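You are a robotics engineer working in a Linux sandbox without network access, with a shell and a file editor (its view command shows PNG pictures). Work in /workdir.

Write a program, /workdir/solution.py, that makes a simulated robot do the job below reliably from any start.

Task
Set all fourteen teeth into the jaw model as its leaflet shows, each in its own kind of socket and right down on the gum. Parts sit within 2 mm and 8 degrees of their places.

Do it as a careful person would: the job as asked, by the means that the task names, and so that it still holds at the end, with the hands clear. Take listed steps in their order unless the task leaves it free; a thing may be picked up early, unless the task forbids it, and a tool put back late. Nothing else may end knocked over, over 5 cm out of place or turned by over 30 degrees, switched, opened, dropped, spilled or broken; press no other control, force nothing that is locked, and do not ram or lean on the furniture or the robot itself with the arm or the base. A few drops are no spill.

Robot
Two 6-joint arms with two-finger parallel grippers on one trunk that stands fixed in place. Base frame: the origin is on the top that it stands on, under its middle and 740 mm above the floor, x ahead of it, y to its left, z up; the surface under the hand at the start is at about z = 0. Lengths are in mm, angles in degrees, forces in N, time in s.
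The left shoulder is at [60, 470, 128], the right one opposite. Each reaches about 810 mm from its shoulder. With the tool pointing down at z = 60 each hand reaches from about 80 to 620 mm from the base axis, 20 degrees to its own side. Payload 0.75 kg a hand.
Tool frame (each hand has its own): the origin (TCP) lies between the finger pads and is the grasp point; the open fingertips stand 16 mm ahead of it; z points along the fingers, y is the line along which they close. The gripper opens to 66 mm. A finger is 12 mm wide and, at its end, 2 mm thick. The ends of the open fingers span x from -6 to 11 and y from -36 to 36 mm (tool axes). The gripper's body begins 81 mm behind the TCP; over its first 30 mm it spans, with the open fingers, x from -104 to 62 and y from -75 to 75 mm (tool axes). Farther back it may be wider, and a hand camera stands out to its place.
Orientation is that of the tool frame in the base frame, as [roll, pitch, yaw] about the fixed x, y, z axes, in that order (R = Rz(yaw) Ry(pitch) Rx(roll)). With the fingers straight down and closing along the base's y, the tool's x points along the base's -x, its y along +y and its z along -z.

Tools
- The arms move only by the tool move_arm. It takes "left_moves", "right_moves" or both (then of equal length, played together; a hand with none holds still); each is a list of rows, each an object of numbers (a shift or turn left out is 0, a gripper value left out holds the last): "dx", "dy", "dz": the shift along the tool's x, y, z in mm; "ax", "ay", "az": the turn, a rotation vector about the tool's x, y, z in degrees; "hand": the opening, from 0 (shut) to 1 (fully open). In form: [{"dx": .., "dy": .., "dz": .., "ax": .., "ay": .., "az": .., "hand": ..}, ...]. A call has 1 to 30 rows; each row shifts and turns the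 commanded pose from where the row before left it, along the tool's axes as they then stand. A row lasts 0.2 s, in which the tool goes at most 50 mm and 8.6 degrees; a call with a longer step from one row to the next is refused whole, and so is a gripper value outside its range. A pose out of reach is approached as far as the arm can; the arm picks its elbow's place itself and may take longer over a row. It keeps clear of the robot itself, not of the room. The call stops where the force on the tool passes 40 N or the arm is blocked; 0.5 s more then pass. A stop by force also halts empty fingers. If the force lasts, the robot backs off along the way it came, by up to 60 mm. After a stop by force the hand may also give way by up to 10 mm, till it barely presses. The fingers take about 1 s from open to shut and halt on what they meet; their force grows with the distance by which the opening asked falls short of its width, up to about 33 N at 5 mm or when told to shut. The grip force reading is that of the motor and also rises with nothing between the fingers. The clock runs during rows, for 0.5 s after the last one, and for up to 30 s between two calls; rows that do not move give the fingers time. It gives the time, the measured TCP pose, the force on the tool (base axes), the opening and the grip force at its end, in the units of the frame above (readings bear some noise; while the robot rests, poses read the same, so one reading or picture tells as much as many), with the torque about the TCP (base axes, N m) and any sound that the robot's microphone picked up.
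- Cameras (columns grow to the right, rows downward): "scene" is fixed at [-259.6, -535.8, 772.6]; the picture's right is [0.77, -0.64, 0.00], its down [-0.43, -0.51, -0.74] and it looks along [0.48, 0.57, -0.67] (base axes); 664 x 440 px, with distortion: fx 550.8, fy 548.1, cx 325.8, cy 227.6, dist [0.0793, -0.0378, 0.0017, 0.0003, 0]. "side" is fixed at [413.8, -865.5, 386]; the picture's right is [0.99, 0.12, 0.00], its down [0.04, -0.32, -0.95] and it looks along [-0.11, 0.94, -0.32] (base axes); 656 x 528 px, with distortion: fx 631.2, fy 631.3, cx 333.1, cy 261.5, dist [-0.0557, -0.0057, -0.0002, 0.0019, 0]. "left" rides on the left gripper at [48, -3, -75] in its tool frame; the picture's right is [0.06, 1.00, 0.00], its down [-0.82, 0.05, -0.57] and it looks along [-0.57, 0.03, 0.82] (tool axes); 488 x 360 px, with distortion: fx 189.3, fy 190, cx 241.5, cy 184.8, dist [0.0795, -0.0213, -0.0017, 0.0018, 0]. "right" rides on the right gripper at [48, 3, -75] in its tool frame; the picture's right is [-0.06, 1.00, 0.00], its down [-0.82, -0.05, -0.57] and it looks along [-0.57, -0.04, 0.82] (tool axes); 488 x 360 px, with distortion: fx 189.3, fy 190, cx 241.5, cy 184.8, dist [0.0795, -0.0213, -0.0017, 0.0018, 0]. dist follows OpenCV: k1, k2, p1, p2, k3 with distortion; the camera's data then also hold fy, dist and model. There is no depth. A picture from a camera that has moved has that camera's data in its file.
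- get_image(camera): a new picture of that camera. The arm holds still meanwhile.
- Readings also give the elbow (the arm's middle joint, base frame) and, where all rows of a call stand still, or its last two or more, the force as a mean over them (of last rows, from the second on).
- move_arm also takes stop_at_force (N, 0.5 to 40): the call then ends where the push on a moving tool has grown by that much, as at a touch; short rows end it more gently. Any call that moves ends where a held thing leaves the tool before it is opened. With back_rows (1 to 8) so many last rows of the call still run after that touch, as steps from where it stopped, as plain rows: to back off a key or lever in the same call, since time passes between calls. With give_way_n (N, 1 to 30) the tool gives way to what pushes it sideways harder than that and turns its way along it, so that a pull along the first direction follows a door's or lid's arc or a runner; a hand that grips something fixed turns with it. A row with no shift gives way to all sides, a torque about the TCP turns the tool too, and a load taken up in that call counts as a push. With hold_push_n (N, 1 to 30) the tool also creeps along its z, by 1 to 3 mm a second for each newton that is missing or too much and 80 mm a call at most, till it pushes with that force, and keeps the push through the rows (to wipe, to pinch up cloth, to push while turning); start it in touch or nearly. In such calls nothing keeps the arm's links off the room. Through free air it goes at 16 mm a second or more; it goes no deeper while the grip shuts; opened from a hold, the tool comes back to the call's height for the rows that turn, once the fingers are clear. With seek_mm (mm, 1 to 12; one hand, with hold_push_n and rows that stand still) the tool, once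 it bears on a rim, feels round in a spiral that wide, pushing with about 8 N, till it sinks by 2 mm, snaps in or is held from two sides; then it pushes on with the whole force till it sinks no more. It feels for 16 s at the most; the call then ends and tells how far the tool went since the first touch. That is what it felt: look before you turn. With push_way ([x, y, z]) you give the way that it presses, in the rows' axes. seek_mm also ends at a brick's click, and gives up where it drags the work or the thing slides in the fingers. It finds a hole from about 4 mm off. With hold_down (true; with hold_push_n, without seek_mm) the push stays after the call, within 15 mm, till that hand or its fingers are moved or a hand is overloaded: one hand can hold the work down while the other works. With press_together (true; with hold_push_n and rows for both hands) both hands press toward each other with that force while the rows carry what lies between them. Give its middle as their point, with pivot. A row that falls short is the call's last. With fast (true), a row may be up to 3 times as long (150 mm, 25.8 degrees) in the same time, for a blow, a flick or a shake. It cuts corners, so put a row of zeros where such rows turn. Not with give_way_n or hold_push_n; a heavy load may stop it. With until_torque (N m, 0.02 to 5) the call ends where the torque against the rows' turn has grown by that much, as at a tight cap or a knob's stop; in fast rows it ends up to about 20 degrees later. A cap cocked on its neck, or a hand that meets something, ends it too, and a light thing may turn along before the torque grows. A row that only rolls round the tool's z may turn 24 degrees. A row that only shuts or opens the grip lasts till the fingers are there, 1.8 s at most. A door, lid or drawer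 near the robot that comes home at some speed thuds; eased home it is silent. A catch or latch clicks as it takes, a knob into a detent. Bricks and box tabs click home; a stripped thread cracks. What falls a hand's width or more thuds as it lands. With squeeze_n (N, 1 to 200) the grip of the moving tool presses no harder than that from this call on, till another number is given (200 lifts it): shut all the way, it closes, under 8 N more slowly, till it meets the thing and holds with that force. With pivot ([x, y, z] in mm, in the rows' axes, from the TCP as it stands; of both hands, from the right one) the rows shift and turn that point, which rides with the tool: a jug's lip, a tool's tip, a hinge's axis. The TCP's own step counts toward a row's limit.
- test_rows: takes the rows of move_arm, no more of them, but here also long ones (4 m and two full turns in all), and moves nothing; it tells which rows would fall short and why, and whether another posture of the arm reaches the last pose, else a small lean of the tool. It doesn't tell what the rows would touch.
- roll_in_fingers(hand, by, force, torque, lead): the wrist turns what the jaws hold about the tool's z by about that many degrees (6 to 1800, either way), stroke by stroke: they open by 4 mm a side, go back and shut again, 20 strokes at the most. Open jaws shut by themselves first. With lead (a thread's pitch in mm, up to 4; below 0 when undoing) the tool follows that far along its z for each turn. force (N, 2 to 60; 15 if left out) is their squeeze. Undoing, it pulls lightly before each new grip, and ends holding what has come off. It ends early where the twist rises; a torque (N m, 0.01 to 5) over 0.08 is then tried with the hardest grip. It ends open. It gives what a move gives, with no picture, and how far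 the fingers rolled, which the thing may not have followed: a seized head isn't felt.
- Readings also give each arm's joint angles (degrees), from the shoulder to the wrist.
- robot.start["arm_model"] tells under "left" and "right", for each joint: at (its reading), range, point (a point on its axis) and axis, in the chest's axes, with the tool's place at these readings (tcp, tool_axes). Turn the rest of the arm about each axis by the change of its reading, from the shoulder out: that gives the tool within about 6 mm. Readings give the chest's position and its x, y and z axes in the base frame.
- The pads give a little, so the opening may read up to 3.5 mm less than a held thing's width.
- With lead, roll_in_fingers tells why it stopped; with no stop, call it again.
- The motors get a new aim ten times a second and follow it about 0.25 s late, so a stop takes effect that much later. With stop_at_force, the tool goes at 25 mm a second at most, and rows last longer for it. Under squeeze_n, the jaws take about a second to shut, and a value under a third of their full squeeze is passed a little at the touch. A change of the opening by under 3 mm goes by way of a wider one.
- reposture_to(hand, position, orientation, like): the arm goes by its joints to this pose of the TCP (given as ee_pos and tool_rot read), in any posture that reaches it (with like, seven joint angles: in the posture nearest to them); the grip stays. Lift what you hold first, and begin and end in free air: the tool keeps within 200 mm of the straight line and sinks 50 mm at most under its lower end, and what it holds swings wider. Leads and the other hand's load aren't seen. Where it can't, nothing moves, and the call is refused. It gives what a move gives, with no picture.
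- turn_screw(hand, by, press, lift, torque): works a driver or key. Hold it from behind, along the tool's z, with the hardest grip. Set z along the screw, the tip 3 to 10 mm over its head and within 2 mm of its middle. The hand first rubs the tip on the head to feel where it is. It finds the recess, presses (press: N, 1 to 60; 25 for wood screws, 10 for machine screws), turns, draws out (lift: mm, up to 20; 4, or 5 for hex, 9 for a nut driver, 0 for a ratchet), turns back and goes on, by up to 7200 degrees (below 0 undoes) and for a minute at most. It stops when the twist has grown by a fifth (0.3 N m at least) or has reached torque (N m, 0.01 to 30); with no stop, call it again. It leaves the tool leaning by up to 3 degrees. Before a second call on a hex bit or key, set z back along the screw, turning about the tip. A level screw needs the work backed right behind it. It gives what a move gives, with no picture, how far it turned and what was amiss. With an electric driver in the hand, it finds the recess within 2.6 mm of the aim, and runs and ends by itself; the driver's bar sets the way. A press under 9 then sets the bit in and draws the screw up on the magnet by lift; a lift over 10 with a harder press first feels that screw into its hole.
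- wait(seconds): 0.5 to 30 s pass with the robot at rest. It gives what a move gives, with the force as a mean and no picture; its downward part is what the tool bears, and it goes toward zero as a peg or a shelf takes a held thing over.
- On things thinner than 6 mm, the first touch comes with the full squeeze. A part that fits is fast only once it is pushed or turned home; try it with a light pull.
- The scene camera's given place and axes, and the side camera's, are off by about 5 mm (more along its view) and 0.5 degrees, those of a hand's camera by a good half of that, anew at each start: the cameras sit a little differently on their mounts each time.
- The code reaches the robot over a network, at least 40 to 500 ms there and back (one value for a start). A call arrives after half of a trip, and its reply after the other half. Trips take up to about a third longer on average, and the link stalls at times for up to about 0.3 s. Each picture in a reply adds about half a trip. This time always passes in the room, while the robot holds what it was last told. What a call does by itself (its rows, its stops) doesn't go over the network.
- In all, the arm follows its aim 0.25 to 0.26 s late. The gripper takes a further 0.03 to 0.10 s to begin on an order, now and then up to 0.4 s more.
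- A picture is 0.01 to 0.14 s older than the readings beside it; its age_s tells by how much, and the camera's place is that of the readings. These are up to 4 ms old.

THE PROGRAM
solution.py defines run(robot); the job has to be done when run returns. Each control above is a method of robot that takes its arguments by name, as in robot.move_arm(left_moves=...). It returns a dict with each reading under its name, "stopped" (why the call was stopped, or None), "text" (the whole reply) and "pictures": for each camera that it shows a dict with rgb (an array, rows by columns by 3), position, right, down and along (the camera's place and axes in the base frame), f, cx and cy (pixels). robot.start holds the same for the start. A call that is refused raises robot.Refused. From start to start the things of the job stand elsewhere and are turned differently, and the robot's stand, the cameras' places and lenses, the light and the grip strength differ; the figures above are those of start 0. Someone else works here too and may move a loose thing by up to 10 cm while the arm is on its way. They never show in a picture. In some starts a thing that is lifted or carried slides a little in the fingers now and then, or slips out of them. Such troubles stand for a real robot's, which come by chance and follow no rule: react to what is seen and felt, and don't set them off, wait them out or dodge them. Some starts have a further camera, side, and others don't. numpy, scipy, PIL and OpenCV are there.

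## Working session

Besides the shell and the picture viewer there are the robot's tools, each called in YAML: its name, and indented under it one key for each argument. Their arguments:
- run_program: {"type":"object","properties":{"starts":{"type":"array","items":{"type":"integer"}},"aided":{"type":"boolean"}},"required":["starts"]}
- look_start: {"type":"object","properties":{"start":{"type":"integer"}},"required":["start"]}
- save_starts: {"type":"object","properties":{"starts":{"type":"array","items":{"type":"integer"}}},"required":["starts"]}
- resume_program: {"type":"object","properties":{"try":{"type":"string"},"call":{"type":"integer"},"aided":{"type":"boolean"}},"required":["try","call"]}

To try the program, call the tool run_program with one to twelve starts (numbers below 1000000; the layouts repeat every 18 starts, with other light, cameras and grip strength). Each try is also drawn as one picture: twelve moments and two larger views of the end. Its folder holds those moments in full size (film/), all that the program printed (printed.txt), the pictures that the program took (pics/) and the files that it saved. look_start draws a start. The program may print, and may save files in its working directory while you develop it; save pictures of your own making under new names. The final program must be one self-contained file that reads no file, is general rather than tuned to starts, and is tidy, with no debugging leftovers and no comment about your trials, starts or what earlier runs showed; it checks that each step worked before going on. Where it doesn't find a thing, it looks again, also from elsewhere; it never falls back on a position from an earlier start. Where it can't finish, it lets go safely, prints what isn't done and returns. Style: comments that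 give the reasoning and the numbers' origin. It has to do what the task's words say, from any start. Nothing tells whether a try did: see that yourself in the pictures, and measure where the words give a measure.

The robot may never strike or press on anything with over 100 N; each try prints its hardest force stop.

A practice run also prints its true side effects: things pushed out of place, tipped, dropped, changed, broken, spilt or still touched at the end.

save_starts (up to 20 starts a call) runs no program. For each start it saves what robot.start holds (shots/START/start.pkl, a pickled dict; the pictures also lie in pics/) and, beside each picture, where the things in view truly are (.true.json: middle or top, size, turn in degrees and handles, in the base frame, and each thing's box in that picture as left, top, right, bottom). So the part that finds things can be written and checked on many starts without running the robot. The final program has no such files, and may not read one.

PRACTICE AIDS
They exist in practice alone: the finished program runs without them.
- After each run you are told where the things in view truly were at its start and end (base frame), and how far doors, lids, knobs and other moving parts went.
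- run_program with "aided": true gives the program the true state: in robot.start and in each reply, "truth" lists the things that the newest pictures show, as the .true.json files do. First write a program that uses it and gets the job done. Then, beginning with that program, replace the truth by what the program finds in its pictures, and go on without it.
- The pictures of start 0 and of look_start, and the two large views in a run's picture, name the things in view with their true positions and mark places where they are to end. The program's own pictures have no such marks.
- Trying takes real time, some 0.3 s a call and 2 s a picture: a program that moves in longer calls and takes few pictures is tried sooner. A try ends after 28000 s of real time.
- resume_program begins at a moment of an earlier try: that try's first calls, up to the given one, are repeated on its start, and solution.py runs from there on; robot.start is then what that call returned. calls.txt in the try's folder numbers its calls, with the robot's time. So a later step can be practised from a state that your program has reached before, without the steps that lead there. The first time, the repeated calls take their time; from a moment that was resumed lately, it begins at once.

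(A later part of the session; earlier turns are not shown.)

```bash
cd /workdir; cat src/d_find.py src/e_arm.py src/f_calib.py
```

```text
# ----------------------------------------------------------- finding things

def best_placement(views, height, inside, outside, centre, span, yaws, cell=2.0):
    """Slide and turn a flat pattern over a level plane; returns score and pose.

    A view is a picture with an image that is high where it looks like the
    thing. The pattern's inside points should find that, its outside points not."""
    radius = int(np.linalg.norm(np.vstack([inside, outside])[:, :2], axis=1).max() / cell) + 1
    size = radius + int(span / cell)
    axis = np.arange(-size, size + 1) * cell
    plane = grid(axis + centre[0], axis + centre[1], [height]).reshape(len(axis), -1, 3)
    total, weight = 0, 1e-3
    for picture, evidence in views:
        pixels = picture.project(plane)
        steepness = unit(picture.eye - plane)[..., 2] ** 4 * picture.shows(pixels)
        total, weight = total + steepness * sample(evidence.astype(np.float32), pixels), weight + steepness
    plan = (total / weight).astype(np.float32)
    best = (-np.inf, None)
    for yaw in yaws:
        kernel = np.zeros((2 * radius + 1, 2 * radius + 1), np.float32)
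        for points, sign in ((inside, 1), (outside, -1)):
            cells = (carry(on_table(0, 0, yaw), points)[:, :2] / cell).round().astype(int) + radius
            np.add.at(kernel, tuple(cells.T), sign / len(points))
        scores = cv2.matchTemplate(plan, kernel, cv2.TM_CCORR)
        i, j = np.unravel_index(scores.argmax(), scores.shape)
        if scores[i, j] > best[0]:
            best = (scores[i, j], on_table(centre[0] + axis[i + radius], centre[1] + axis[j + radius], yaw))
    return best


def yaw_of(frame):
    return np.degrees(np.arctan2(frame[1, 0], frame[0, 0]))


def pinkness(picture):
    """1 on the gum: red well over green, without the lack of blue of yellow things."""
    red, green, blue = picture.rgb.transpose(2, 0, 1)
    share = (red - green - np.maximum(green - blue, 0)) / (red + green + 20)
    return np.clip((share - 0.06) / 0.08, 0, 1)


def search_jaw(picture, centre, span, yaws):
    sides = JAW.cuts[:2 * len(JAW.ridge), 0]
    outward = JAW.cut_axes[:, 1]
    return best_placement([(picture, pinkness(picture) - 0.3)], JAW.TOP, sides - 2 * outward[:len(sides)],
                          JAW.cuts[:, 4] + 11 * outward, centre, span, yaws)


def find_jaw(picture, guess, span, turn, filled=()):
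    """The jaw's fit, sought so far round a guess, or None if it is not there.

    The arch looks much the same after a small turn, so the fit sets out from several."""
    _, rough = search_jaw(picture, guess[:2, 3], span, yaw_of(guess) + np.arange(-turn, turn + 1, 3))
    fits = [Fit(picture, JAW.holding(filled), start, (8, 8, 8, 4, 4, 4), (14, 14, 10, 8, 5, 3, 2, 2),
                pivot=shifted(start, (0, 0, JAW.TOP)))
            for start in (rough @ on_table(0, 0, yaw) for yaw in (0, -6, 6, -12, 12))]
    best = max(fits, key=lambda fit: fit.share)
    return best if best.share > 0.7 and best.count > 60 else None


def find_seated(picture, jaw, number, filled):
    """How far the tooth in a socket stands above its seat.

    Returns infinity if the socket is seen to be empty, NaN if something else
    than an upright tooth seems to be there, and None if it is hidden."""
    def distance(socket):
        return np.linalg.norm(JAW.seat(jaw, socket)[:3, 3] - picture.eye)

    picture, seat = picture.copy(), JAW.seat(jaw, number)
    JAW.hide_teeth(picture, jaw, [n for n in filled if n != number and distance(n) < distance(number) + 3])
    mouth = picture.project(carry(seat, grid([-2, 0, 2], [-4, 0, 4], [JAW.DEPTH + 1])))
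    if picture.shows(mouth).all() and sample(pinkness(picture), mouth[None]).mean() > 0.9:
        return np.inf
    shape = JAW.sockets[number][0].in_gum()
    if len(shape.outline(picture, seat)[0]) < 25:
        return None
    for height in (0, 4, 8, 12, 16):
        fit = Fit(picture, shape, shifted(seat, (0, 0, height)), (0.4, 0.4, 2, 0.6, 0.6, 1), (3, 2, 2))
        if fit.share > (0.85 if height else 0.75) and fit.count > 18:
            return offset(seat, fit.pose)[2]
    return np.nan


def tints(picture):
    """log(red / green), log(blue / green) and log(green), each less the table's.

    That takes out the camera's colour cast. The table is what most of the
    picture shows, apart from the gum."""
    logs = np.log(cv2.GaussianBlur(picture.rgb, (0, 0), 0.8) + 8)
    values = logs - logs[..., 1:2] * [1, 0, 1]
    values = values[..., [0, 2, 1]].astype(np.float32)
    pixels = grid(np.arange(0, values.shape[1], 6), np.arange(0, values.shape[0], 6)).astype(int)
    places = picture.at_height(pixels, 0)
    some = values[pixels[:, 1], pixels[:, 0]]
    table = picture.shows(pixels) & np.all(np.abs(places[:, :2] - [260, 0]) < [230, 420], 1) & (some[:, 0] < 0.2)
    return values - np.median(some[table] if table.sum() > 50 else some, 0)


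def find_leaflet(pictures):
    """The middle of its foot: a white margin with the grey table in front."""
    along = np.linspace(-Room.LEAFLET, Room.LEAFLET, 60)
    ends = grid([5, 10], [-Room.LEAFLET - 15, Room.LEAFLET + 15], [0])
    views = [(p, np.clip(tints(p) @ [0, -2, 1], -0.1, 0.4)) for p in pictures]
    return best_placement(views, 0, grid([3, 6, 9], along, [0]),
                          np.vstack([grid([-3, -9], along, [0]), ends]), (500, 0), 220, np.arange(-24, 25, 2), 3)[1]


def find_racks(pictures, jaw):
    """Two racks, by their seven dark holes: their grey is much like the table's."""
    def holes_in(picture):
        brightness = tints(picture)[..., 2]
        return np.clip(cv2.morphologyEx(brightness, cv2.MORPH_BLACKHAT, np.ones((31, 31))), 0, 0.5)

    holes = np.vstack([grid([-75, -25, 25, 75], [25], [0]), grid([-75, -25, 25], [-25], [0])])
    inside = (holes[:, None] + grid([-3, 0, 3], [-2, 2], [0])).reshape(-1, 3)
    outside = (holes[:, None] + grid([-18, 18], [-18, 0, 18], [0])).reshape(-1, 3)
    views = [(picture.copy(), holes_in(picture)) for picture in pictures]
    racks, taken = [], carry(jaw, np.vstack([JAW.CORNERS, JAW.ridge]))
    for _ in range(2):
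        for picture, _ in views:
            picture.hide(taken)
        _, rack = best_placement(views, Room.RACK[2], inside, outside, (300, 0), 380, np.arange(0, 360, 4), 3)
        racks.append(rack)
        taken = carry(rack, grid([-1, 1], [-1, 1], [1]) * Room.RACK)
    return racks


class Tooth:
    """A loose tooth, or one reading of how it rests.

    wobble is how far its tilt may be off, oddity how unusual it is to rest
    so, and quality (0 to 1) how well the pose fitted the picture from eye."""

    def __init__(self, kind, frame, wobble=0.5, oddity=0):
        self.kind, self.pose, self.wobble, self.oddity = kind, frame, wobble, oddity
        self.quality, self.eye = 0.7, self.place + [0, 0, 150]
        self.rivals = []        # the next best readings of the same picture
        self.failures = 0       # attempts to pick it up

    def fitted(self, picture, spread, turn, reaches, shift=(0, 0, 0)):
        """This reading, adjusted to a picture in which it may be off by so much."""
        fit = Fit(picture, self.kind, shifted(self.pose, shift), (spread, spread, 1.5, self.wobble, self.wobble, turn),
                  reaches, pivot=pose(self.place + shift))
        tooth = copy.copy(self)
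        tooth.pose, tooth.eye = fit.pose, picture.eye
        tooth.quality = fit.share * min(1, 0.5 + fit.count / 40)
        return tooth

    @property
    def place(self):
        return carry(self.pose, self.kind.belly)

    @property
    def top(self):
        return carry(self.pose, self.kind.solid)[:, 2].max()

    @property
    def bottom(self):
        return carry(self.pose, self.kind.solid)[:, 2].min()

    @property
    def upright(self):
        return self.pose[2, 2] > np.cos(np.radians(3))

    @property
    def plainly_upright(self):
        return self.upright and self.quality > 0.88

    @property
    def trust(self):
        """A near view counts for more than a far one."""
        return self.quality - np.linalg.norm(self.eye - self.place) / 2000

    def apart(self, other):
        return np.linalg.norm(self.place - other.place)

    def may_be(self, other):
        """Whether two sightings can be of one tooth: each is least sure along its ray."""
        def off_ray(seen, place):
            return np.linalg.norm(np.cross(unit(seen.place - seen.eye), place - seen.eye))

        return (self.kind is other.kind and self.apart(other) < 40
                and min(off_ray(self, other.place), off_ray(other, self.place)) < 15)

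    def agrees_with(self, other):
        turns = [np.linalg.norm(offset(self.pose, other.pose @ on_table(0, 0, yaw))[3:]) for yaw in (0, 180)]
        return min(turns) < 18 and self.apart(other) < 9


def colour_masks(picture):
    """For each kind, the pixels of its hue that have at least half its tint."""
    values = tints(picture)
    masks = {}
    for kind in KINDS:
        hue = unit(kind.tint)
        along, aside = values[..., :2] @ hue, values[..., :2] @ [hue[1], -hue[0]]
        strength = along / np.linalg.norm(kind.tint)
        if kind is INCISOR:
            # Ivory is pale, and paler where it is bright; a canine's blurred rim looks like it.
            strength += values[..., 2] + 0.1
            strength[cv2.dilate(masks[CANINE], np.ones((7, 7))) > 0] = 0
        masks[kind] = ((strength > 0.45) & (np.abs(aside) < 0.04 + 0.25 * along)).astype(np.uint8)
    return {kind: cv2.morphologyEx(mask * picture.clear, cv2.MORPH_OPEN, np.ones((3, 3)))
            for kind, mask in masks.items()}


def silhouette(picture, kind, frame, corner, size):
    """The tooth's shape in a cut-out of the picture."""
    pixels = ((picture.project(carry(frame, kind.solid)) - corner).clip(-500, 1000) * 8).astype(np.int32)
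    canvas = np.zeros(size, np.uint8)
    for part in (pixels[:-8], pixels[-8:]):
        cv2.fillConvexPoly(canvas, cv2.convexHull(part), 1, shift=3)
    return canvas


def ways_to_rest(kind):
    """Upright; lying; leaning on something or propped up, which leaves the tilt open."""
    def turned(step, tilt, side, wobble, oddity):
        return [Tooth(kind, kind.resting(yaw, tilt, side), wobble, oddity)
                for yaw in range(0, 360 if tilt % 180 else 180, step)]

    return (turned(20, 0, 0, 0.5, 0),
            [tooth for tilt, side in kind.rests for tooth in turned(20, tilt, side, 1, 1 + tilt // 180)],
            turned(20, 0, 0, 7, 2),
            [tooth for tilt, side in grid([25, 55, 80, 110], [0, 90]) for tooth in turned(30, tilt, side, 9, 3)])


RESTING = {kind: ways_to_rest(kind) for kind in KINDS}


def identify(picture, kind, blob, room):
    """The pose that best explains a patch of a tooth's colour.

    Every way to rest, on every surface there, is first judged by its overlap
    with the patch; the most promising ones are then fitted to the edges."""
    left, top, width, height = cv2.boundingRect(blob)
    corner = np.maximum(np.array([left, top]) - 15, 0)
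    window = np.s_[corner[1]:top + height + 15, corner[0]:left + width + 15]
    patch, clear = blob[window], picture.clear[window]
    centre = np.argwhere(patch).mean(0)[::-1] + corner
    ray = picture.at_height(centre, 0)[0] - picture.eye
    levels = [level for level in room.LEVELS if level in room.levels_near(picture.at_height(centre, level + 15)[0])]

    def overlap(tooth):
        shape = silhouette(picture, kind, tooth.pose, corner, patch.shape) & clear
        return np.count_nonzero(shape & patch) / np.count_nonzero(shape | patch)

    def on_ray(tooth, level):
        middle = carry(tooth.pose, kind.belly - [0, 0, 3])
        there = picture.eye + ray * (level + middle[2] - picture.eye[2]) / ray[2]
        return Tooth(kind, shifted(tooth.pose, there - middle), tooth.wobble, tooth.oddity + (level > 0))

    found = []
    for ways, count in zip(RESTING[kind], (4, 12, 2, 7)):
        guesses = sorted((on_ray(way, level) for way in ways for level in levels), key=overlap, reverse=True)
        for guess in guesses[:count]:
            if overlap(guess) > 0.35:
                tooth = guess.fitted(picture, 5, 10, (5, 4, 3, 2, 2))
                # In doubt the plainer explanation wins, and from afar there is more doubt.
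                tooth.quality = (tooth.quality + overlap(tooth)) / 2 - tooth.oddity * np.linalg.norm(ray) / 6000
                found.append(tooth)
        if any(tooth.quality > 0.92 for tooth in found):
            break
    found.sort(key=lambda tooth: -tooth.quality)
    if found:
        found[0].rivals = found[1:8]
    return found[0] if found else None


def best_reading(readings, pictures):
    """The reading of a tooth that fits all pictures best, its score and its lead over unlike ones."""
    scored = []
    for reading in readings:
        fits = [reading.fitted(picture, 2.5, 4, (5, 4, 3, 2, 2)) for picture in pictures]
        scored.append((np.mean([fit.quality for fit in fits]) - 0.025 * reading.oddity,
                       max(fits, key=lambda fit: fit.quality)))
    score, best = max(scored, key=lambda entry: entry[0])
    return best, score, score - max((other for other, tooth in scored if not best.agrees_with(tooth)), default=0)


def find_teeth(picture, room, near=None, span=1000):
    """The loose teeth in a picture, or those within span of a point."""
    room.hide_leaflet(picture)
    room.hide_seated(picture)
    teeth = []
    for kind, mask in colour_masks(picture).items():
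        count, labels, stats, centres = cv2.connectedComponentsWithStats(mask)
        for label in range(1, count):
            place = picture.at_height(centres[label], 20)[0]
            ray = picture.eye - place
            # A tooth shows 200 to 1100 square mm; pixels off the lens's axis cover less.
            depth = -ray @ picture.camera[:3, 2]
            area = stats[label, cv2.CC_STAT_AREA] * (depth / picture.focal[0]) ** 2 * depth / np.linalg.norm(ray)
            if (60 < area < 2500 and unit(ray)[2] > 0.5 and room.on_table(place)
                    and (near is None or np.linalg.norm((place - near)[:2]) < span)):
                teeth.append(identify(picture, kind, (labels == label).astype(np.uint8), room))
    return [tooth for tooth in teeth if tooth and tooth.quality > 0.6]


# -------------------------------------------------------------------- arms

def read_pose(reply, side):
    tool = pose(reply[side + "_ee_pos"])
    tool[:3, :3] = Rotation.from_euler("xyz", reply[side + "_tool_rot"], degrees=True).as_matrix()
    return tool


class Arm:
    """One arm, steered in joint angles.

    Three sets of angles are kept apart: aim (what the motors were told), read
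    (what they report) and joints (read plus the calibrated zero errors)."""

    # Friction makes a joint rest short of its aim; on turning back, the aim has
    # to cross this much dead band before the joint follows (measured in free air).
    SLACK = np.array([0.2, 1.1, 0.8, 0.3, 0.45, 0.4])
    ROW_MM, ROW_DEGREES = 40, 8      # a little under the limits of one row

    def __init__(self, robot, side):
        self.robot, self.side = robot, side
        self.take_readings(robot.start)
        self.aim = self.read.copy()
        self.heading = np.zeros(6)      # the way each joint was last driven
        self.bias = np.zeros(6)         # the middle of its dead band: aim minus read
        self.zero = np.zeros(6)
        self.mount = (inverse(read_pose(robot.start, side))
                      @ stated_camera(robot.start["pictures"][side]))

    def take_readings(self, reply):
        self.reply = reply
        self.read = solve_joints(self.side, read_pose(reply, self.side))
        self.opening = reply[self.side + "_width"]
        self.force = np.array(reply[self.side + "_force"])

    @property
    def joints(self):
        return self.read + self.zero

    @property
    def tool(self):
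        return forward(self.side, self.joints)

    def rows_between(self, start, end, row_mm):
        count = 1
        while True:
            poses = [forward(self.side, q) for q in np.linspace(start, end, count + 1)]
            steps = np.array([offset(a, b) for a, b in zip(poses, poses[1:])])
            excess = max(np.linalg.norm(steps[:, :3], axis=1).max() / row_mm,
                         np.linalg.norm(steps[:, 3:], axis=1).max() / self.ROW_DEGREES)
            if excess <= 1:
                return [dict(zip(("dx", "dy", "dz", "ax", "ay", "az"), map(float, s))) for s in steps]
            count = int(np.ceil(count * excess))

    def play(self, rows, **options):
        for first in range(0, len(rows), 30):
            try:
                reply = self.robot.move_arm(**{self.side + "_moves": rows[first:first + 30]}, **options)
            except self.robot.Refused as refusal:
                self.aim = self.read.copy()
                raise Trouble(f"a move was refused: {refusal}") from refusal
            self.take_readings(reply)
            if reply["stopped"] or any("out of reach" in key for key in reply):
                self.aim, self.heading = self.read.copy(), np.zeros(6)
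                raise Trouble(f"the {self.side} arm stopped: {reply['stopped'] or 'out of reach'}")

    def send(self, aims, row_mm=ROW_MM, **options):
        rows = [row for a, b in zip([self.aim] + aims, aims) for row in self.rows_between(a, b, row_mm)]
        self.aim = aims[-1]
        self.play(rows, **options)

    def aims_for(self, waypoints):
        """Aims that lead each joint through the waypoints by its friction."""
        aims, here = [], self.joints
        for there in waypoints:
            heading = np.where(np.abs(there - here) > 0.02, np.sign(there - here), self.heading)
            lead = self.bias + heading * self.SLACK / 2 - self.zero
            if np.any(heading != self.heading):
                aims.append(here + lead)
            aims.append(there + lead)
            here, self.heading = there, heading
        return aims

    def follow(self, waypoints, row_mm=ROW_MM, learn=0.5):
        """Go through these joint angles; in free air, learn from where it ends."""
        moved = np.abs(waypoints[-1] - self.joints) + np.ptp(waypoints, axis=0) > 0.25
        self.send(self.aims_for(waypoints), row_mm)
        self.bias += learn * moved * np.clip(waypoints[-1] - self.joints, -1, 1)

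    def slopes(self, joints, point):
        """How far a point of the tool moves for a degree of each joint."""
        here = carry(forward(self.side, joints), point)
        return np.array([carry(forward(self.side, joints + 0.01 * e), point) - here
                         for e in np.eye(6)]).T / 0.01

    def stroke(self, tool, point, rise):
        """Waypoints on which a point of the tool comes straight down to its place.

        Small steps end at random within a joint's stick and slip, but a joint
        that slides in steadily stops within about 0.15 degrees. So every joint
        gets a run-up, and elbow and wrist cancel what that adds sideways."""
        goal = solve_joints(self.side, tool)
        run = goal - solve_joints(self.side, shifted(tool, (0, 0, rise)))
        run[0], run[1], run[5] = 0.3, max(run[1], 0.05 * rise), 0.8
        slopes = self.slopes(goal, point)
        run[2:5] += np.linalg.lstsq(slopes[:, 2:5], [0, 0, -rise] - slopes @ run, rcond=0.05)[0]
        return [goal - part * run for part in (1, 0.75, 0.5, 0.3, 0.12, 0)]

    def rehearse(self, tool, point, rise, enough, learn=0.5):
        """Strokes that end in free air and teach the arm its friction there, until one ends near enough."""
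        for _ in range(3):
            self.follow(self.stroke(tool, point, rise), learn=learn)
            if np.linalg.norm((carry(self.tool, point) - carry(tool, point))[:2]) < enough:
                return

    def push(self, waypoints, point, by):
        """Follow the waypoints and then bear down with a point of the tool.

        If all joints took part, the blocked ones would stick and the others
        drag it aside. So the shoulder pushes, and the wrist keeps it in line."""
        aims = self.aims_for(waypoints)
        last = aims[-1] if aims else self.aim
        step, pushing = np.zeros(6), [1, 3, 4]
        step[pushing] = np.linalg.solve(self.slopes(last + self.zero, point)[:, pushing], [0, 0, -by])
        self.send(aims + [last + step * part for part in (1 / 3, 2 / 3, 1)])

    def straight_up(self, heights):
        return [solve_joints(self.side, shifted(self.tool, (0, 0, height))) for height in heights]

    def grip(self, opening, **options):
        self.play([{"hand": float(np.clip(opening / 66, 0, 1))}], **options)

    def look(self):
        data = self.robot.get_image(camera=self.side)["pictures"][self.side]
        picture = Picture(data, self.tool @ self.mount)
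        Fingers(self.opening).hide_in(picture, self.tool)
        return picture


def calibrate(arms, sightings, jaw, mounts):
    """Find the joints' zero errors, the cameras' mounts and the jaw's place.

    A sighting holds an arm, its read angles and its camera's pose in the jaw's
    frame. mounts are the cameras' poses as measured against the fingers."""
    zero_spread = np.array([1.2, 0.5, 0.5, 3, 3, 3])      # degrees, as the arms come
    mount_spread = np.array([0.4, 0.4, 0.3, 0.2, 0.2, 0.1])
    sighting_spread = np.array([0.7, 0.7, 0.7, 0.2, 0.2, 0.2])

    def unpack(values):
        parts = dict(zip(arms, values[3:].reshape(len(arms), 2, 6)))
        return (jaw @ on_table(*values[:3]),
                {arm: part[0] * zero_spread for arm, part in parts.items()},
                {arm: mounts[arm] @ pose(*(part[1] * mount_spread).reshape(2, 3))
                 for arm, part in parts.items()})

    def errors(values):
        place, zero, mount = unpack(values)
        misses = np.array([offset(forward(arm.side, read + zero[arm]) @ mount[arm], place @ camera)
                           for arm, read, camera in sightings]) / sighting_spread
        # A sighting that fits none of the others is damped instead of believed.
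        misses /= (1 + np.mean(misses ** 2, 1, keepdims=True) / 6) ** 0.4
        return np.r_[values[:3] / 20, values[3:], misses.ravel()]

    jaw, zero, mount = unpack(least_squares(errors, np.zeros(3 + 12 * len(arms)), max_nfev=15).x)
    for arm in arms:
        arm.zero, arm.mount = zero[arm], mount[arm]
    return jaw
```

```bash
cd /workdir; cat src/g_room.py src/h_plan.py src/i_load.py
```

```text
# ----------------------------------------------------------- keeping clear

# The hand as convex parts in the tool frame, for y >= 0. A finger's y counts
# from its gripping face. The rail and the housing with the camera follow.
FINGER_PARTS = [np.vstack([grid([-3, 8.5], [0, 2], [16]), grid([-11, 13.6], [0, 13.2], [-10])]),
                np.vstack([grid([-11, 13.6], [0, 13.2], [-10]), grid([-27, 29], [0, 38], [-45, -72])])]
BODY_PARTS = [grid([-27, 31], [-76, 76], [-70, -111]),
              np.vstack([grid([-104, 64], [-28, 28], [-92, -140]), grid([-25, 64], [-28, 28], [-68])])]
FINGER_PLANES, BODY_PLANES = ([np.unique(ConvexHull(part).equations.round(6), axis=0) for part in parts]
                              for parts in (FINGER_PARTS, BODY_PARTS))
LINK_RADIUS = 45        # of the wrist and the forearm
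# Travel keeps this high: a canine in the jaw reaches 68, and an arm sags by up to 12.
TRAVEL_HEIGHT = 80


def hand_corners(opening):
    fingers = np.vstack(FINGER_PARTS) + [0, opening / 2, 0]
    return np.vstack([fingers, fingers * [1, -1, 1], *BODY_PARTS])


def at_travel_height(tool, corners):
    """The pose straight above, where the lowest corner is a little over travel height."""
    return shifted(tool, (0, 0, max(0, TRAVEL_HEIGHT + 4 - carry(tool, corners)[:, 2].min())))


def distance_to_line(points, start, end):
    part = np.clip((points - start) @ (end - start) / np.sum((end - start) ** 2), 0, 1)
    return np.linalg.norm(points - start - part[:, None] * (end - start), axis=1)


class Room:
    """What is known to stand on the table."""

    RACK = np.array([100, 50, 22])      # half length, half width, height
    LEVELS = (0, JAW.PLATE, RACK[2], JAW.TOP)
    LEAFLET = 210                       # half width; it leans back from its foot
    # The post at the origin and the arms' feet: y, radius and height, ring by ring.
    ROUND_THINGS = ([(0, 48, 20), (0, 48, 45), (0, 42, 70), (0, 42, 110)] + [(0, 25, z) for z in range(130, 600, 20)])
    FEET = [(y, 50, z) for y in (-470, 470) for z in range(30, 200, 25)]

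    def __init__(self, jaw):
        self.jaw = jaw
        # Until the leaflet is found, it is taken to be as near as it could stand.
        self.leaflet = on_table(max(jaw[0, 3] + 120, 400), 0)
        self.racks = []
        self.loose = []         # teeth that still have to be set
        self.filled = set()     # numbers of the sockets that hold one
        self.lost_at = None     # where a tooth was last seen before it went missing

    def hide_seated(self, picture):
        JAW.hide_teeth(picture, self.jaw, self.filled)

    def hide_leaflet(self, picture):
        """It stands like a tent, and its drawings have the teeth's colours."""
        for side in (-1, 1):
            picture.hide(carry(self.leaflet, np.vstack([grid([0, 200], [0, side * self.LEAFLET], [0]),
                                                        grid([90, 120], [0, side * self.LEAFLET], [275])])), 1)

    def before_leaflet(self, eye, point):
        """Whether the leaflet, white and gaudy, is the background of a tooth seen from eye."""
        top = point + [0, 0, 25]
        x, y, _ = carry(inverse(self.leaflet), eye + (top - eye) * eye[2] / (eye[2] - top[2]))
        return x > -8 and abs(y) < self.LEAFLET + 15

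    def on_table(self, place):
        return -40 < place[0] < self.leaflet[0, 3] + 220 and abs(place[1]) < 520

    def levels_near(self, place):
        """The heights of the surfaces that a tooth there could rest on."""
        local = carry(inverse(self.jaw), place)
        levels = [] if inside_outline(0.85 * JAW.CORNERS, local) else [0]
        if inside_outline(1.1 * JAW.CORNERS, local):
            levels.append(JAW.PLATE)
        if np.linalg.norm((JAW.ridge - local)[:, :2], axis=1).min() < 22:
            levels.append(JAW.TOP)
        for rack in self.racks:
            if (np.abs(carry(inverse(rack), place)) - self.RACK)[:2].max() < 8:
                levels.append(self.RACK[2])
        return levels

    def leaflet_points(self, foot):
        across, up = grid(np.linspace(-self.LEAFLET, self.LEAFLET, 29), np.arange(0, 301, 15)).T
        return carry(foot, np.c_[up * np.cos(np.radians(72)), across, up])

    def obstacles(self, skip=None):
        """Points on all things but one tooth, each with the distance to keep from it."""
        around = np.radians(np.arange(0, 360, 20))
        things = [(self.leaflet_points(self.leaflet), 12),
                  # Another job's leaflet stands in line with it, right of the teeth.
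                  (self.leaflet_points(on_table(self.leaflet[0, 3] - 20, -540)), 12),
                  (np.array([[(60 if y else 0) + r * np.cos(a), y + r * np.sin(a), z]
                             for y, r, z in self.ROUND_THINGS + self.FEET for a in around]), 12),
                  (carry(self.jaw, JAW.solid), 1)]
        # A fingertip that grazes a rack's top does no harm.
        top = grid(np.linspace(-1, 1, 29), np.linspace(-1, 1, 15), [1]) * self.RACK
        things += [(carry(rack, top), -1) for rack in self.racks]
        things += [(carry(tooth.pose, tooth.kind.solid), 3) for tooth in self.loose if tooth is not skip]
        things += [(carry(JAW.seat(self.jaw, n), JAW.sockets[n][0].solid), 0.5) for n in self.filled if n != skip]
        return Obstacles(np.vstack([points for points, _ in things]),
                         np.concatenate([np.full(len(points), margin) for points, margin in things]),
                         self.leaflet[0, 3] + 195)

    def note(self, seen, keep=None):
        """Enter a sighting, unless the tooth is already known from a better one."""
        same = [tooth for tooth in self.loose if tooth.may_be(seen)]
        if all(seen.trust > tooth.trust and tooth is not keep for tooth in same):
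            seen.failures = max((tooth.failures for tooth in same), default=0)
            self.loose = [tooth for tooth in self.loose if tooth not in same] + [seen]

    def replace(self, tooth, seen):
        seen.failures = tooth.failures
        self.loose[self.loose.index(tooth)] = seen
        return seen

    def empty_sockets(self, kind):
        return [n for n, socket in enumerate(JAW.sockets) if socket[0] is kind and n not in self.filled]

    def keep_likeliest(self):
        """There are no more loose teeth than empty sockets; the rest only look alike."""
        ranked = sorted(self.loose, key=lambda tooth: -tooth.trust)
        self.loose = [tooth for kind in KINDS
                      for tooth in [t for t in ranked if t.kind is kind][:len(self.empty_sockets(kind))]]


class Obstacles:
    # A wall runs along the table's left end, just past the arm's foot. Right of
    # the teeth lie another job's parts, up to 60 mm high.
    WALL_FOR_HAND, WALL_FOR_ELBOW = 545, 505
    PARTS_FROM, PARTS_HEIGHT = -270, 70
    BODY = np.vstack(BODY_PARTS)

    def __init__(self, points, margins, far_wall):
        self.points, self.margins, self.far_wall = points, margins, far_wall

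    def gap(self, side, joints, opening):
        """The room that arm and hand have to spare; below zero they are too near."""
        tool = forward(side, joints)
        palm, wrist = carry(tool, [[0, 0, -130], [0, 0, -WRIST_TO_TCP]])
        elbow = elbow_at(side, joints)
        x, y, z = carry(tool, self.BODY).T
        gaps = [self.far_wall - x, self.WALL_FOR_HAND - y, [self.WALL_FOR_ELBOW - elbow[1]], z - 10,
                np.maximum(y - self.PARTS_FROM, z - self.PARTS_HEIGHT)]
        high = self.points[:, 2] > palm[2] - 80
        gaps += [distance_to_line(self.points[high], wrist, end) - LINK_RADIUS - self.margins[high]
                 for end in (palm, elbow)]
        local = carry(inverse(tool), self.points)
        local[:, 1] = np.abs(local[:, 1])
        near = np.all(np.abs(local - [-20, 0, -60]) < 110, 1)
        for parts, sideways in ((BODY_PLANES, 0), (FINGER_PLANES, opening / 2)):
            points = local[near] - [0, sideways, 0]
            gaps += [(points @ planes[:, :3].T + planes[:, 3]).max(1) - self.margins[near] for planes in parts]
        return np.concatenate(gaps).min(initial=30)

    def hides(self, eye, point):
        """Whether something stands in the line of sight."""
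        return distance_to_line(self.points, eye, point + 22 * unit(eye - point)).min() < 9

    def route(self, side, start, goal, opening, corners, dice):
        """Waypoints from start to goal on which the corners stay at travel height.

        If the straight way in joint angles is not free, it goes higher, and at
        last it tries detours at random, the shortest first."""
        def lowest(joints):
            return carry(forward(side, joints), corners)[:, 2].min()

        def raised(joints, by, inward):
            tool = forward(side, joints)
            toward = unit((SHOULDER[side] - tool[:3, 3]) * [1, 1, 0])
            return solve_joints(side, shifted(tool, by * (inward * toward + [0, 0, 1])))

        def length(step):
            return np.linalg.norm(step * [1, 1, 1, 0.5, 0.5, 0.3])

        def ways():
            yield []
            for by, inward in itertools.product((20, 50, 100), (0.4, 0)):
                yield [raised(start, by, inward), raised(goal, by, inward)]
            for parts, spread in (([0.5], 12), ([0.5], 25), ([0.2, 0.8], 18)):
                along = start + np.outer(parts, goal - start)
                detours = along + dice.normal((0, -spread, 0, 0, 0, 0), spread, (80, *along.shape))
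                yield from map(list, sorted(detours, key=lambda way: length(way - along)))

        # An end that is already a little too near or too low is no reason to refuse.
        floor = min(TRAVEL_HEIGHT, lowest(start)) - 3
        least = min(0, self.gap(side, start, opening), max(-5, self.gap(side, goal, opening))) - 3
        for way in ways():
            if all(within(TRAVEL_RANGE, q) and lowest(q) > floor for q in way):
                stops = [start] + way + [goal]
                steps = [q for a, b in zip(stops, stops[1:]) for q in np.linspace(a, b, 2 + int(length(b - a) / 2.5))]
                if all(lowest(q) > floor for q in steps) and all(self.gap(side, q, opening) > least for q in steps):
                    return stops[1:]
        return None


# ---------------------------------------------------------------- planning

FINGERTIPS = np.array([Fingers.MIDDLE, 0, Fingers.TIP])
PLAY = 9        # the least by which the fingers open beyond a tooth's width


def grasps(kind, endwise):
    """Tool poses in the tooth's frame, with the fingertips 5 mm past its belly.

    A tooth that lies along a wall leaves no room beside it, but can be taken by its ends."""
    tips = pose(np.array([0, 0, 5]) - FINGERTIPS)
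    poses = [tool_pose(kind.belly, yaw, tilt) @ tips for yaw in (0, 180, 90, 270) for tilt in range(-180, 180, 15)]
    if endwise:
        poses += [pose((0, 0, kind.height / 2), (end, 0, 0)) @ tool_pose((0, 0, 0), 0, tilt) @ tips @ pose((x, 0, 0))
                  for end in (90, -90) for tilt in range(-180, 180, 15) for x in (-3, 0, 3)]
    return poses


def lean_of(tool):
    return np.degrees(np.arccos(np.clip(-tool[2, 2], -1, 1)))


class Planner:
    """Finds the way of one tooth into a socket.

    An arm reaches little more than its own half of the jaw, the fingers only
    fit in from cheek and tongue, and a lying tooth has to be stood up. So the
    tooth may have to be put down and gripped anew; stops counts how often.
    A plan is a tuple that begins with its cost, which is infinite for none."""

    NO_PLAN = (np.inf,)

    def __init__(self, room, tooth, failed, slack, endwise=False):
        self.room, self.kind, self.failed, self.slack = room, tooth.kind, failed, slack
        self.obstacles = room.obstacles(skip=tooth)
        self.grasps = grasps(self.kind, endwise)
        self.known = {}

    def effort(self, side, tool, held, steepest):
        """The cost of coming straight down to a pose: least when upright and with room."""
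        lean = lean_of(tool)
        if lean > steepest + 2 * self.slack or abs(tool[2, 1]) > 0.3:
            return np.inf
        joints = solve_joints(side, tool)
        if not within(WORK_RANGE + [[-self.slack], [self.slack / 2]], joints):
            return np.inf
        width = self.kind.width(held)
        opening = width + PLAY
        top = at_travel_height(tool, np.vstack([hand_corners(opening), carry(held, self.kind.solid)]))
        above = [solve_joints(side, t) for t in (shifted(tool, (0, 0, 12)), shifted(tool, (0, 0, 28)), top)]
        if not within(TRAVEL_RANGE, above):
            return np.inf
        gap = np.inf
        for step, jaws in [(step, opening) for step in [joints] + above] + [(joints, width - 1)]:
            gap = min(gap, self.obstacles.gap(side, step, jaws))
            if gap < -self.slack:
                return np.inf
        # What has failed is not tried again while there is another way.
        tried = sum(side == arm and np.linalg.norm(offset(tool, other)) < 14 for arm, other in self.failed)
        return lean / 10 + (max(0, 52 - joints[2]) + max(0, 35 - joints[4])) / 8 + max(0, 4 - gap) / 2 + 5 * tried

    def spots(self):
        """Free places in the middle of the table, the roomiest first."""
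        places = grid(np.arange(110, 460, 15), np.arange(-225, 226, 15), [0])
        low = self.obstacles.points[self.obstacles.points[:, 2] < 120, :2]
        free = cKDTree(low).query(places[:, :2])[0]
        spots = []
        for index in np.argsort(np.abs(places[:, 1]) / 8 - np.minimum(free, 60)):
            if free[index] > 28 and all(np.linalg.norm(places[index] - spot) > 50 for spot in spots):
                spots.append(places[index])
        return spots[:14]

    def remembered(self, key, find, *arguments):
            self.known[key] = find(*arguments)

    def into_socket(self, side, held):
        """(cost, the socket's number, its pose in the jaw turned to suit the grip)."""
        plans = [self.NO_PLAN]
        if abs(held[1, 1]) > 0.95:
            for number, flip in itertools.product(self.room.empty_sockets(self.kind), (0, 180)):
                socket = JAW.sockets[number][1] @ on_table(0, 0, flip)
                tool = self.room.jaw @ socket @ pose((0, 0, -JAW.DEPTH)) @ inverse(held)
                plans.append((self.effort(side, tool, held, 33), number, socket))
        return min(plans, key=lambda plan: plan[0])

    def onto_table(self, side, held, stops):
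        """(cost, None, the tooth's pose), from where it goes on with so many stops.

        With stops below zero, any free place will do."""
        attitudes = [(0, 0)] + [(tilt, side + flip) for tilt, side in self.kind.rests[:2] for flip in (0, 180) if stops]
        best, usable = self.NO_PLAN, 0
        for index, spot in enumerate(self.spots):
            before = best[0]
            for tilt, turn in attitudes:
                resting = self.kind.resting(0, tilt, turn)
                if lean_of(resting @ inverse(held)) > 52:
                    continue
                for yaw in range(0, 360, 30):
                    place = on_table(*spot[:2], yaw) @ resting
                    cost = self.effort(side, place @ inverse(held), held, 52) + index / 5 + tilt / 90
                    if cost < best[0] and stops >= 0:
                        cost += self.remembered((index, tilt, turn, yaw, stops), self.pick, place, stops)[0]
                    best = min(best, (cost, None, place), key=lambda plan: plan[0])
            usable += before < np.inf
            if usable == 2:
                break
        return best

    def deliver(self, side, held, stops):
        return self.onto_table(side, held, stops - 1) if stops else self.into_socket(side, held)

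    def pick(self, place, stops):
        """(cost, arm, grasp) for a tooth at this pose."""
        options = []
        for side, (index, grasp) in itertools.product(SHOULDER, enumerate(self.grasps)):
            if stops or (abs(grasp[1, 1]) > 0.95 and lean_of(grasp) < 33):
                options.append((self.effort(side, place @ grasp, inverse(grasp), 58), side, index))
        best = self.NO_PLAN
        for cost, side, index in sorted(options):
            if cost >= best[0] or (stops and best[0] < np.inf and cost + 4 >= best[0]):
                break
            held = inverse(self.grasps[index])
            cost += self.remembered((side, index, stops), self.deliver, side, held, stops)[0]
            best = min(best, (cost, side, self.grasps[index]), key=lambda plan: plan[0])
        return best


class Load:
    """A tooth in the fingers; held is its pose in the tool frame.

    It can slide in the fingers and pivot between their pads. Over the jaw it
    lies in shadow and in front of its like, so a large change seen there is
    only a reason to measure it again over the bare table."""

    def __init__(self, tooth, tool, stops):
        self.tooth, self.kind, self.origin, self.stops = tooth, tooth.kind, tool, stops
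        self.misses = self.measures = self.goes = 0
        self.known = False      # whether held can be relied on
        self.knocked = False    # whether it was last found to sit otherwise than it was gripped
        # The flat pads centre the tooth and turn it square to themselves.
        held = inverse(tool) @ tooth.pose
        axis = np.abs(held[1, :3]).argmax()
        self.middle = self.kind.belly if axis < 2 else np.array([0, 0, self.kind.height / 2])
        across = held[:3, axis] * np.sign(held[1, axis])
        square = pose(carry(held, self.middle) * [1, 0, 1], np.degrees(np.cross(across, [0, 1, 0])))
        self.as_gripped = square @ shifted(held, -held[:3, 3]) @ pose(-self.middle)
        self.held = self.measured = self.as_gripped

    @property
    def foot(self):
        return self.held[:3, 3]

    def best_fit(self, picture, tool, starts, wobble):
        """Each start is a slide along the tool's x and z, a roll and a pitch, from the last measure."""
        whole = copy.copy(picture)
        whole.unmask()
        middle = pose(carry(self.measured, self.middle))
        fits = []
        for x, z, roll, pitch in starts:
            pivot = tool @ middle @ pose((x, 0, z))
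            guess = pivot @ pose(turn=(roll, pitch, 0)) @ inverse(middle) @ self.measured
            fits.append(Fit(whole, self.kind, guess, (0.8, 0.6, 1.5, min(wobble, 2), wobble, 2), (3, 3, 2, 2), pivot))
        best = max(fits, key=lambda fit: fit.share)
        return best.share, inverse(tool) @ best.pose

    def near_and_far(self, picture, tool):
        """The best fit if it has at most slid a little, and the best one if it has been knocked."""
        wobble = np.hypot(0.6, 0.7 * self.tooth.wobble)
        far = near = self.best_fit(picture, tool, [(0, 0, 0, 0), (0, 3, 0, 0), (0, -3, 0, 0)], wobble)
        if near[0] < 0.84:
            pitches = [-60, -45, -33, -22, -13, -6, 0, 6, 13, 22, 33, 45, 60]
            starts = np.vstack([grid([-4, 0, 4], [0, 6], [0], pitches), grid([0], [0], [-7, 7], [-6, 0, 6])])
            far = self.best_fit(picture, tool, starts, 3)
        log(' inhand', round(near[0], 2), offset(self.measured, near[1]), *([] if far is near else ['alt', round(far[0], 2), offset(self.measured, far[1])]))  #dbg
        return near, far

    def measure(self, picture, tool):
        """Seen end-on, its tilt hardly shows, so it is taken to be held as it stood.

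        Another fit needs a clear lead, unless its stand was unclear. After
        misses, the one of the two that has not been tried gets its turn."""
        self.measured = self.as_gripped
        near, far = self.near_and_far(picture, tool)
        eager = not self.knocked if self.misses else near[0] < 0.77 and not self.tooth.plainly_upright
        self.knocked = far[0] > max(near[0] + (0.05 if eager else 0.14), 0.72)
        self.held = self.measured = far[1] if self.knocked else near[1]
        self.known = True
        self.measures += 1

    def check(self, picture, tool):
        near, far = self.near_and_far(picture, tool)
        # Each false alarm makes the next one need more.
        if far[0] > max(near[0] + 0.08 + 0.06 * self.measures, 0.68):
            self.known = False
            raise Trouble(f"the {self.kind.name} seems to have shifted in the fingers")
        if near[0] > 0.72:
            self.held = near[1]
```

```bash
cd /workdir; cat src/j_place.py
```

```text
# ------------------------------------------------ getting about and looking

class Workplace:
    """The two arms in the room. One at a time is out over the table."""

    # Out of the other arm's way, and high over whatever stands at the table's ends.
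    PARK = {"left": (230, 455, 200), "right": (230, -455, 200)}

    def __init__(self, robot):
        self.robot = robot
        self.arms = {side: Arm(robot, side) for side in SHOULDER}
        self.active = self.arms["right"]
        self.load = None        # what the active arm's fingers hold
        self.room = Room(on_table(300, 0))
        self.scene_error = np.eye(4)    # from the jaw's pose in the overview to its true one
        self.dice = np.random.default_rng(0)

    def corners(self, arm):
        corners = hand_corners(arm.opening)
        if self.load and arm is self.active:
            corners = np.vstack([corners, carry(self.load.held, self.load.kind.solid)])
        return corners

    def rise(self, arm):
        """Straight up to travel height, and a little more, as the arm then sags."""
        height = TRAVEL_HEIGHT - carry(arm.tool, self.corners(arm))[:, 2].min()
        if height > 4:
            arm.follow(arm.straight_up(np.linspace(0, height + 10, 5)[1:]), row_mm=20, learn=0)

    def travel(self, arm, tool):
        """Go to travel height over a pose; False if there is no way."""
        corners = self.corners(arm)
        goal = solve_joints(arm.side, at_travel_height(tool, corners))
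        way = self.room.obstacles().route(arm.side, arm.joints, goal, arm.opening, corners, self.dice)
        if way:
            arm.follow(way)
        return bool(way)

    def hover(self, arm, tool):
        if not self.travel(arm, tool):
            raise Trouble(f"the {arm.side} arm finds no way there")

    def park(self, arm):
        home = tool_pose(self.PARK[arm.side])
        if np.linalg.norm(offset(arm.tool, home)) > 25:
            self.rise(arm)
            self.hover(arm, home)

    def use(self, side):
        if self.active.side != side:
            self.park(self.active)
            self.active = self.arms[side]
        return self.active

    def sides(self, point=None):
        """Both arms: first the one on the point's side, or else the active one."""
        first = self.active.side if point is None else "left" if point[1] > 0 else "right"
        return sorted(self.arms, key=lambda side: side != first)

    def look_at(self, arm, point, spot, dislike, skip=None):
        """A picture taken with the point at this spot of the tool frame, or None.

        The nearest upright posture is preferred. dislike gives a further
        cost, in degrees of lean, for each place that the camera could have."""
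        if arm.opening < 60:
            arm.grip(66)
        obstacles, in_the_way = self.room.obstacles(), self.room.obstacles(skip)
        corners, views = self.corners(arm), []
        for turn in grid(np.arange(0, 360, 20), [-30, -15, 0, 15, 30], [-20, 0, 20]):
            tool = at_travel_height(tool_pose(point, *turn) @ pose(-np.array(spot)), corners)
            joints, eye = solve_joints(arm.side, tool), (tool @ arm.mount)[:3, 3]
            if within(WORK_RANGE, joints):
                cost = np.abs(joints - arm.joints).max() / 3 + np.linalg.norm(turn[1:]) + dislike(eye)
                views.append((cost, tool, joints, eye))
        free = (tool for _, tool, joints, eye in sorted(views, key=lambda view: view[0])
                if obstacles.gap(arm.side, joints, arm.opening) > 8 and not in_the_way.hides(eye, point))
        return arm.look() if any(self.travel(arm, tool) for tool in itertools.islice(free, 8)) else None

    def at_random(self, most):
        """A dislike that brings in other postures than the nearest."""
        return lambda eye: self.dice.uniform(0, most)

    def overview(self):
        """The scene camera's picture, with both arms out of it, and the jaw's rough pose there."""
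        self.park(self.active)
        data = self.robot.get_image(camera="scene")["pictures"]["scene"]
        picture = Picture(data, stated_camera(data))
        return picture, search_jaw(picture, (300, 0), 260, np.arange(0, 360, 3))[1]

    def measure_mount(self, arm):
        """The camera's true pose on the hand, from where it sees the fingers.

        They are black and show against the table, but not against every part of it."""
        for shift in ((0, 0, 0), (-60, 0, 0), (40, 0, 30)):
            if any(shift):
                self.hover(arm, shifted(arm.tool, shift))
            picture = arm.look()
            picture.unmask()
            fit = Fit(picture, Fingers(arm.opening), arm.tool, (4, 4, 4, 0.35, 0.35, 0.35),
                      (20, 20, 12, 8, 4, 2, 2), pivot=picture.camera)
            log('mount', fit.share)  #dbg
            if fit.share > 0.7:
                arm.mount = inverse(fit.pose) @ picture.camera
                return

    def calibrate_arms(self):
        """Each arm looks at the jaw from six postures. Returns the pictures."""
        mounts = {arm: arm.mount for arm in self.arms.values()}
        sightings, pictures = [], []
        for side in self.arms:
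            arm, count = self.use(side), 0
            for _ in range(12):
                spot = self.dice.uniform((-40, -35, 75), (15, 35, 140))
                picture = self.look_at(arm, self.room.jaw[:3, 3] + [0, 0, 45], spot, self.at_random(300))
                fit = picture and find_jaw(picture, self.room.jaw, 50, 12)
                log(side, fit and (round(fit.share, 2), round(fit.count), offset(self.room.jaw, fit.pose)))  #dbg
                if fit:
                    sightings.append((arm, arm.read, inverse(fit.pose) @ picture.camera))
                    pictures.append(picture)
                    self.room.jaw = calibrate(list(mounts), sightings, self.room.jaw, mounts)
                    count += 1
                if count == 6:
                    break
            if count < 4:
                raise Trouble(f"the {side} camera hardly sees the jaw")
        for picture, (_, _, camera) in zip(pictures, sightings):
            picture.camera = self.room.jaw @ camera
        return pictures

    def prepare(self):
        """Calibrate cameras and arms, and find what stands on the table."""
        for arm in self.arms.values():
            self.park(arm)
            self.measure_mount(arm)
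        _, before = self.overview()
        self.room = Room(before)
        pictures = self.calibrate_arms()
        scene, after = self.overview()
        moved = offset(before, after)
        log('scene jaw moved', moved)  #dbg
        if np.linalg.norm(moved[:2]) > 5 or abs(moved[5]) > 4:
            raise Trouble("the jaw was moved during the calibration")
        self.scene_error = self.room.jaw @ inverse(after)
        self.room.leaflet = find_leaflet(pictures + [scene])
        log('leaflet', self.room.leaflet[:2, 3], yaw_of(self.room.leaflet))  #dbg
        self.survey(vary=0)

    def scan(self, side, vary):
        """Pictures that together show an arm's half of the table, each aimed where most is still unseen."""
        arm, pictures = self.use(side), []
        unseen = grid(np.arange(30, 601, 30), np.sign(SHOULDER[side][1]) * np.arange(15, 436, 30), [20])
        x, y, _ = carry(inverse(self.room.leaflet), unseen).T
        unseen = unseen[(x < -15) | (np.abs(y) > Room.LEAFLET + 30)]
        while len(unseen) > 3 and len(pictures) < 10:
            apart = np.linalg.norm(unseen[:, None] - unseen, axis=2)
            best = np.exp(-(apart / 90) ** 2).sum(1).argmax()
            picture = self.look_at(arm, unseen[best] + [0, 0, 25], (-10, 0, 130), self.at_random(vary))
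            done = apart[best] < (20 if picture else 70)
            if picture:
                pictures.append(picture)
                # A tooth is found if all of it shows, at less than 48 degrees from the vertical.
                whole = picture.shows(picture.project(unseen[:, None] + grid([-20, 20], [-20, 20], [0]))).all(1)
                done |= whole & (unit(picture.eye - unseen)[:, 2] > np.cos(np.radians(48)))
            log(' scan', side, unseen[best], bool(picture), len(unseen), done.sum())  #dbg
            unseen = unseen[~done]
        return pictures

    def survey(self, vary):
        """Look over the whole table and list anew what is on it."""
        room = self.room
        pictures = [picture for side in self.sides() for picture in self.scan(side, vary)]
        if len(pictures) < 6:
            raise Trouble("too little of the table can be seen")
        room.leaflet = find_leaflet(pictures)
        for picture in pictures:
            room.hide_leaflet(picture)
        room.racks = find_racks(pictures, room.jaw)
        room.loose = []
        for picture in pictures:
            for tooth in find_teeth(picture, room):
                room.note(tooth)
        room.keep_likeliest()
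        log('survey', len(pictures), 'leaflet', room.leaflet[:2, 3], yaw_of(room.leaflet), len(room.loose), [(t.kind.name[0], *t.place[:2].round().astype(int).tolist(), round(float(t.quality), 2)) for t in room.loose])  #dbg

    def search(self, point):
        """Look round the place where a tooth went missing."""
        for side in self.sides(point):
            pictures = [self.look_at(self.use(side), np.r_[point[:2], 45], (-10, 0, 130), self.at_random(most))
                        for most in (0, 200)]
            for picture in filter(None, pictures):
                for tooth in find_teeth(picture, self.room, point, 200):
                    log(' search', tooth.kind.name, tooth.place, round(tooth.quality, 2))  #dbg
                    self.room.note(tooth)
            if any(pictures):
                return

    def examine(self, tooth):
        """Look at a tooth from near by until its pose is sure, and return it as seen."""
        room, pictures, readings = self.room, [], [tooth]

        def dislike(eye):
            # Seen too steeply, a molar's crown hides its root.
            steep = unit(eye - tooth.place)[2] > np.cos(np.radians(33))
            return 200 * steep + 60 * room.before_leaflet(eye, tooth.place) + sameness(eye, pictures, tooth.place)

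        for side in self.sides(tooth.place):
            while len(pictures) < (4 if len(readings) > 1 else 2):
                picture = self.look_at(self.use(side), tooth.place, (-55, 0, 70), dislike, tooth)
                if not picture:
                    break
                pictures.append(picture)
                found = find_teeth(picture, room, tooth.place, 90)
                seen = min((other for other in found if other.kind is tooth.kind and other.apart(tooth) < 30),
                           key=tooth.apart, default=None)
                log(' examine', side, tooth.place, seen and (seen.place, round(seen.quality, 2), 'tilt', round(180 - lean_of(seen.pose))), 'others', len(found))  #dbg
                for other in found:
                    if other is not seen:
                        room.note(other, keep=tooth)
                if seen and seen.plainly_upright:
                    return room.replace(tooth, seen)
                readings += [seen] + seen.rivals if seen else []
                if len(pictures) > 1:
                    best, score, lead = best_reading(readings, pictures)
                    log('  best', best.place, 'tilt', round(180 - lean_of(best.pose)), round(score, 2), round(lead, 2))  #dbg
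                    # A tooth that stays unclear is at last taken as it fits best.
                    if score > 0.75 and (lead > 0.04 or len(pictures) == 4):
                        return room.replace(tooth, best)
        if len(readings) > 1:
            room.replace(tooth, max(readings[1:], key=lambda reading: reading.quality))
            raise Trouble(f"the {tooth.kind.name} at {tooth.place.round()} is unclear")
        room.loose.remove(tooth)
        room.lost_at = tooth.place
        raise Trouble(f"the {tooth.kind.name} at {tooth.place.round()} is gone")

    def sight_jaw(self, picture, spot, guess=None):
        """The jaw's pose as this picture has it, truest at one spot of the jaw.

        guess is the like from a picture near by. The jaw is loose: if it is not
        where it was, it is sought anew, up to 100 mm away, and the step fails."""
        room = self.room
        start, spread, reaches = ((room.jaw, (4, 4, 2, 0.6, 0.6, 1.2), (10, 8, 6, 4, 3, 2, 2)) if guess is None
                                  else (guess, (2, 2, 1, 0.4, 0.4, 0.6), (6, 4, 3, 2, 2)))
        fit = Fit(picture, JAW.holding(room.filled), start, spread, reaches, pivot=start @ spot)
        log(' jaw', round(fit.share, 2), round(fit.count), fit.change, fit.doubt[:3])  #dbg
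        # A held molar can hide most of the jaw; the less of it shows, the better that has to fit.
        if fit.share < 0.65 or fit.count < (20 if fit.share > 0.85 else 40):
            fit = find_jaw(picture, room.jaw, 110, 30, room.filled)
            jaw = fit.pose if fit else self.scene_error @ self.overview()[1]
            log(' jaw again', fit and fit.share, offset(room.jaw, jaw))  #dbg
            room.jaw = on_table(*jaw[:2, 3], yaw_of(jaw))
            raise Trouble("the jaw is not where it was")
        there = fit.pose @ spot
        room.jaw = on_table(*there[:2, 3], yaw_of(there), JAW.TOP) @ inverse(spot)
        return fit.pose

    def inspect(self, numbers):
        """How far the teeth in these sockets stand above their seats; infinity for none.

        One sight of a seated tooth or of an empty socket settles it. A high
        tooth has to be seen twice, and one that cannot be made out three times.
        Sockets that no view settles are left out."""
        room, sights = self.room, {number: [] for number in numbers}

        def verdict(number):
            heights = [height for height in sights[number] if not np.isnan(height)]
            if len(heights) > 1 or (heights and not SEATED < heights[0] < np.inf):
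                return min(heights)
            return min(heights, default=np.inf) if len(sights[number]) > 2 else None

        def slanted(eye, number):
            """From above, height shows only as size."""
            return unit(eye - JAW.seat(room.jaw, number)[:3, 3] - [0, 0, 30])[2] < np.cos(np.radians(35))

        for number in sorted(numbers, reverse=True):
            seat, own = JAW.seat(room.jaw, number), []

            def dislike(eye):
                # From across the row no neighbour is in the way.
                across = abs(unit(carry(inverse(seat), eye) - [0, 0, 30])[1])
                return 300 * (not slanted(eye, number)) - 200 * across + sameness(eye, own, seat[:3, 3])

            for side in np.repeat(self.sides(), 2):
                if verdict(number) is not None:
                    break
                picture = self.look_at(self.use(side), seat[:3, 3] + [0, 0, 30], (-70, 0, 85), dislike, number)
                if picture:
                    own.append(picture)
                    jaw = self.sight_jaw(picture, JAW.sockets[number][1])
                    for other in numbers:
                        if verdict(other) is None and slanted(picture.eye, other):
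                            height = find_seated(picture, jaw, other, room.filled)
                            sights[other] += [] if height is None else [height]
                    log(' inspect', side, number, {n: np.round(h, 1).tolist() for n, h in sights.items()})  #dbg
        return {number: verdict(number) for number in numbers if verdict(number) is not None}


def sameness(eye, pictures, point):
    """The cost of looking at a point from nearly where it has been seen already."""
    return 150 * sum(unit(eye - point) @ unit(picture.eye - point) > np.cos(np.radians(30)) for picture in pictures)
```

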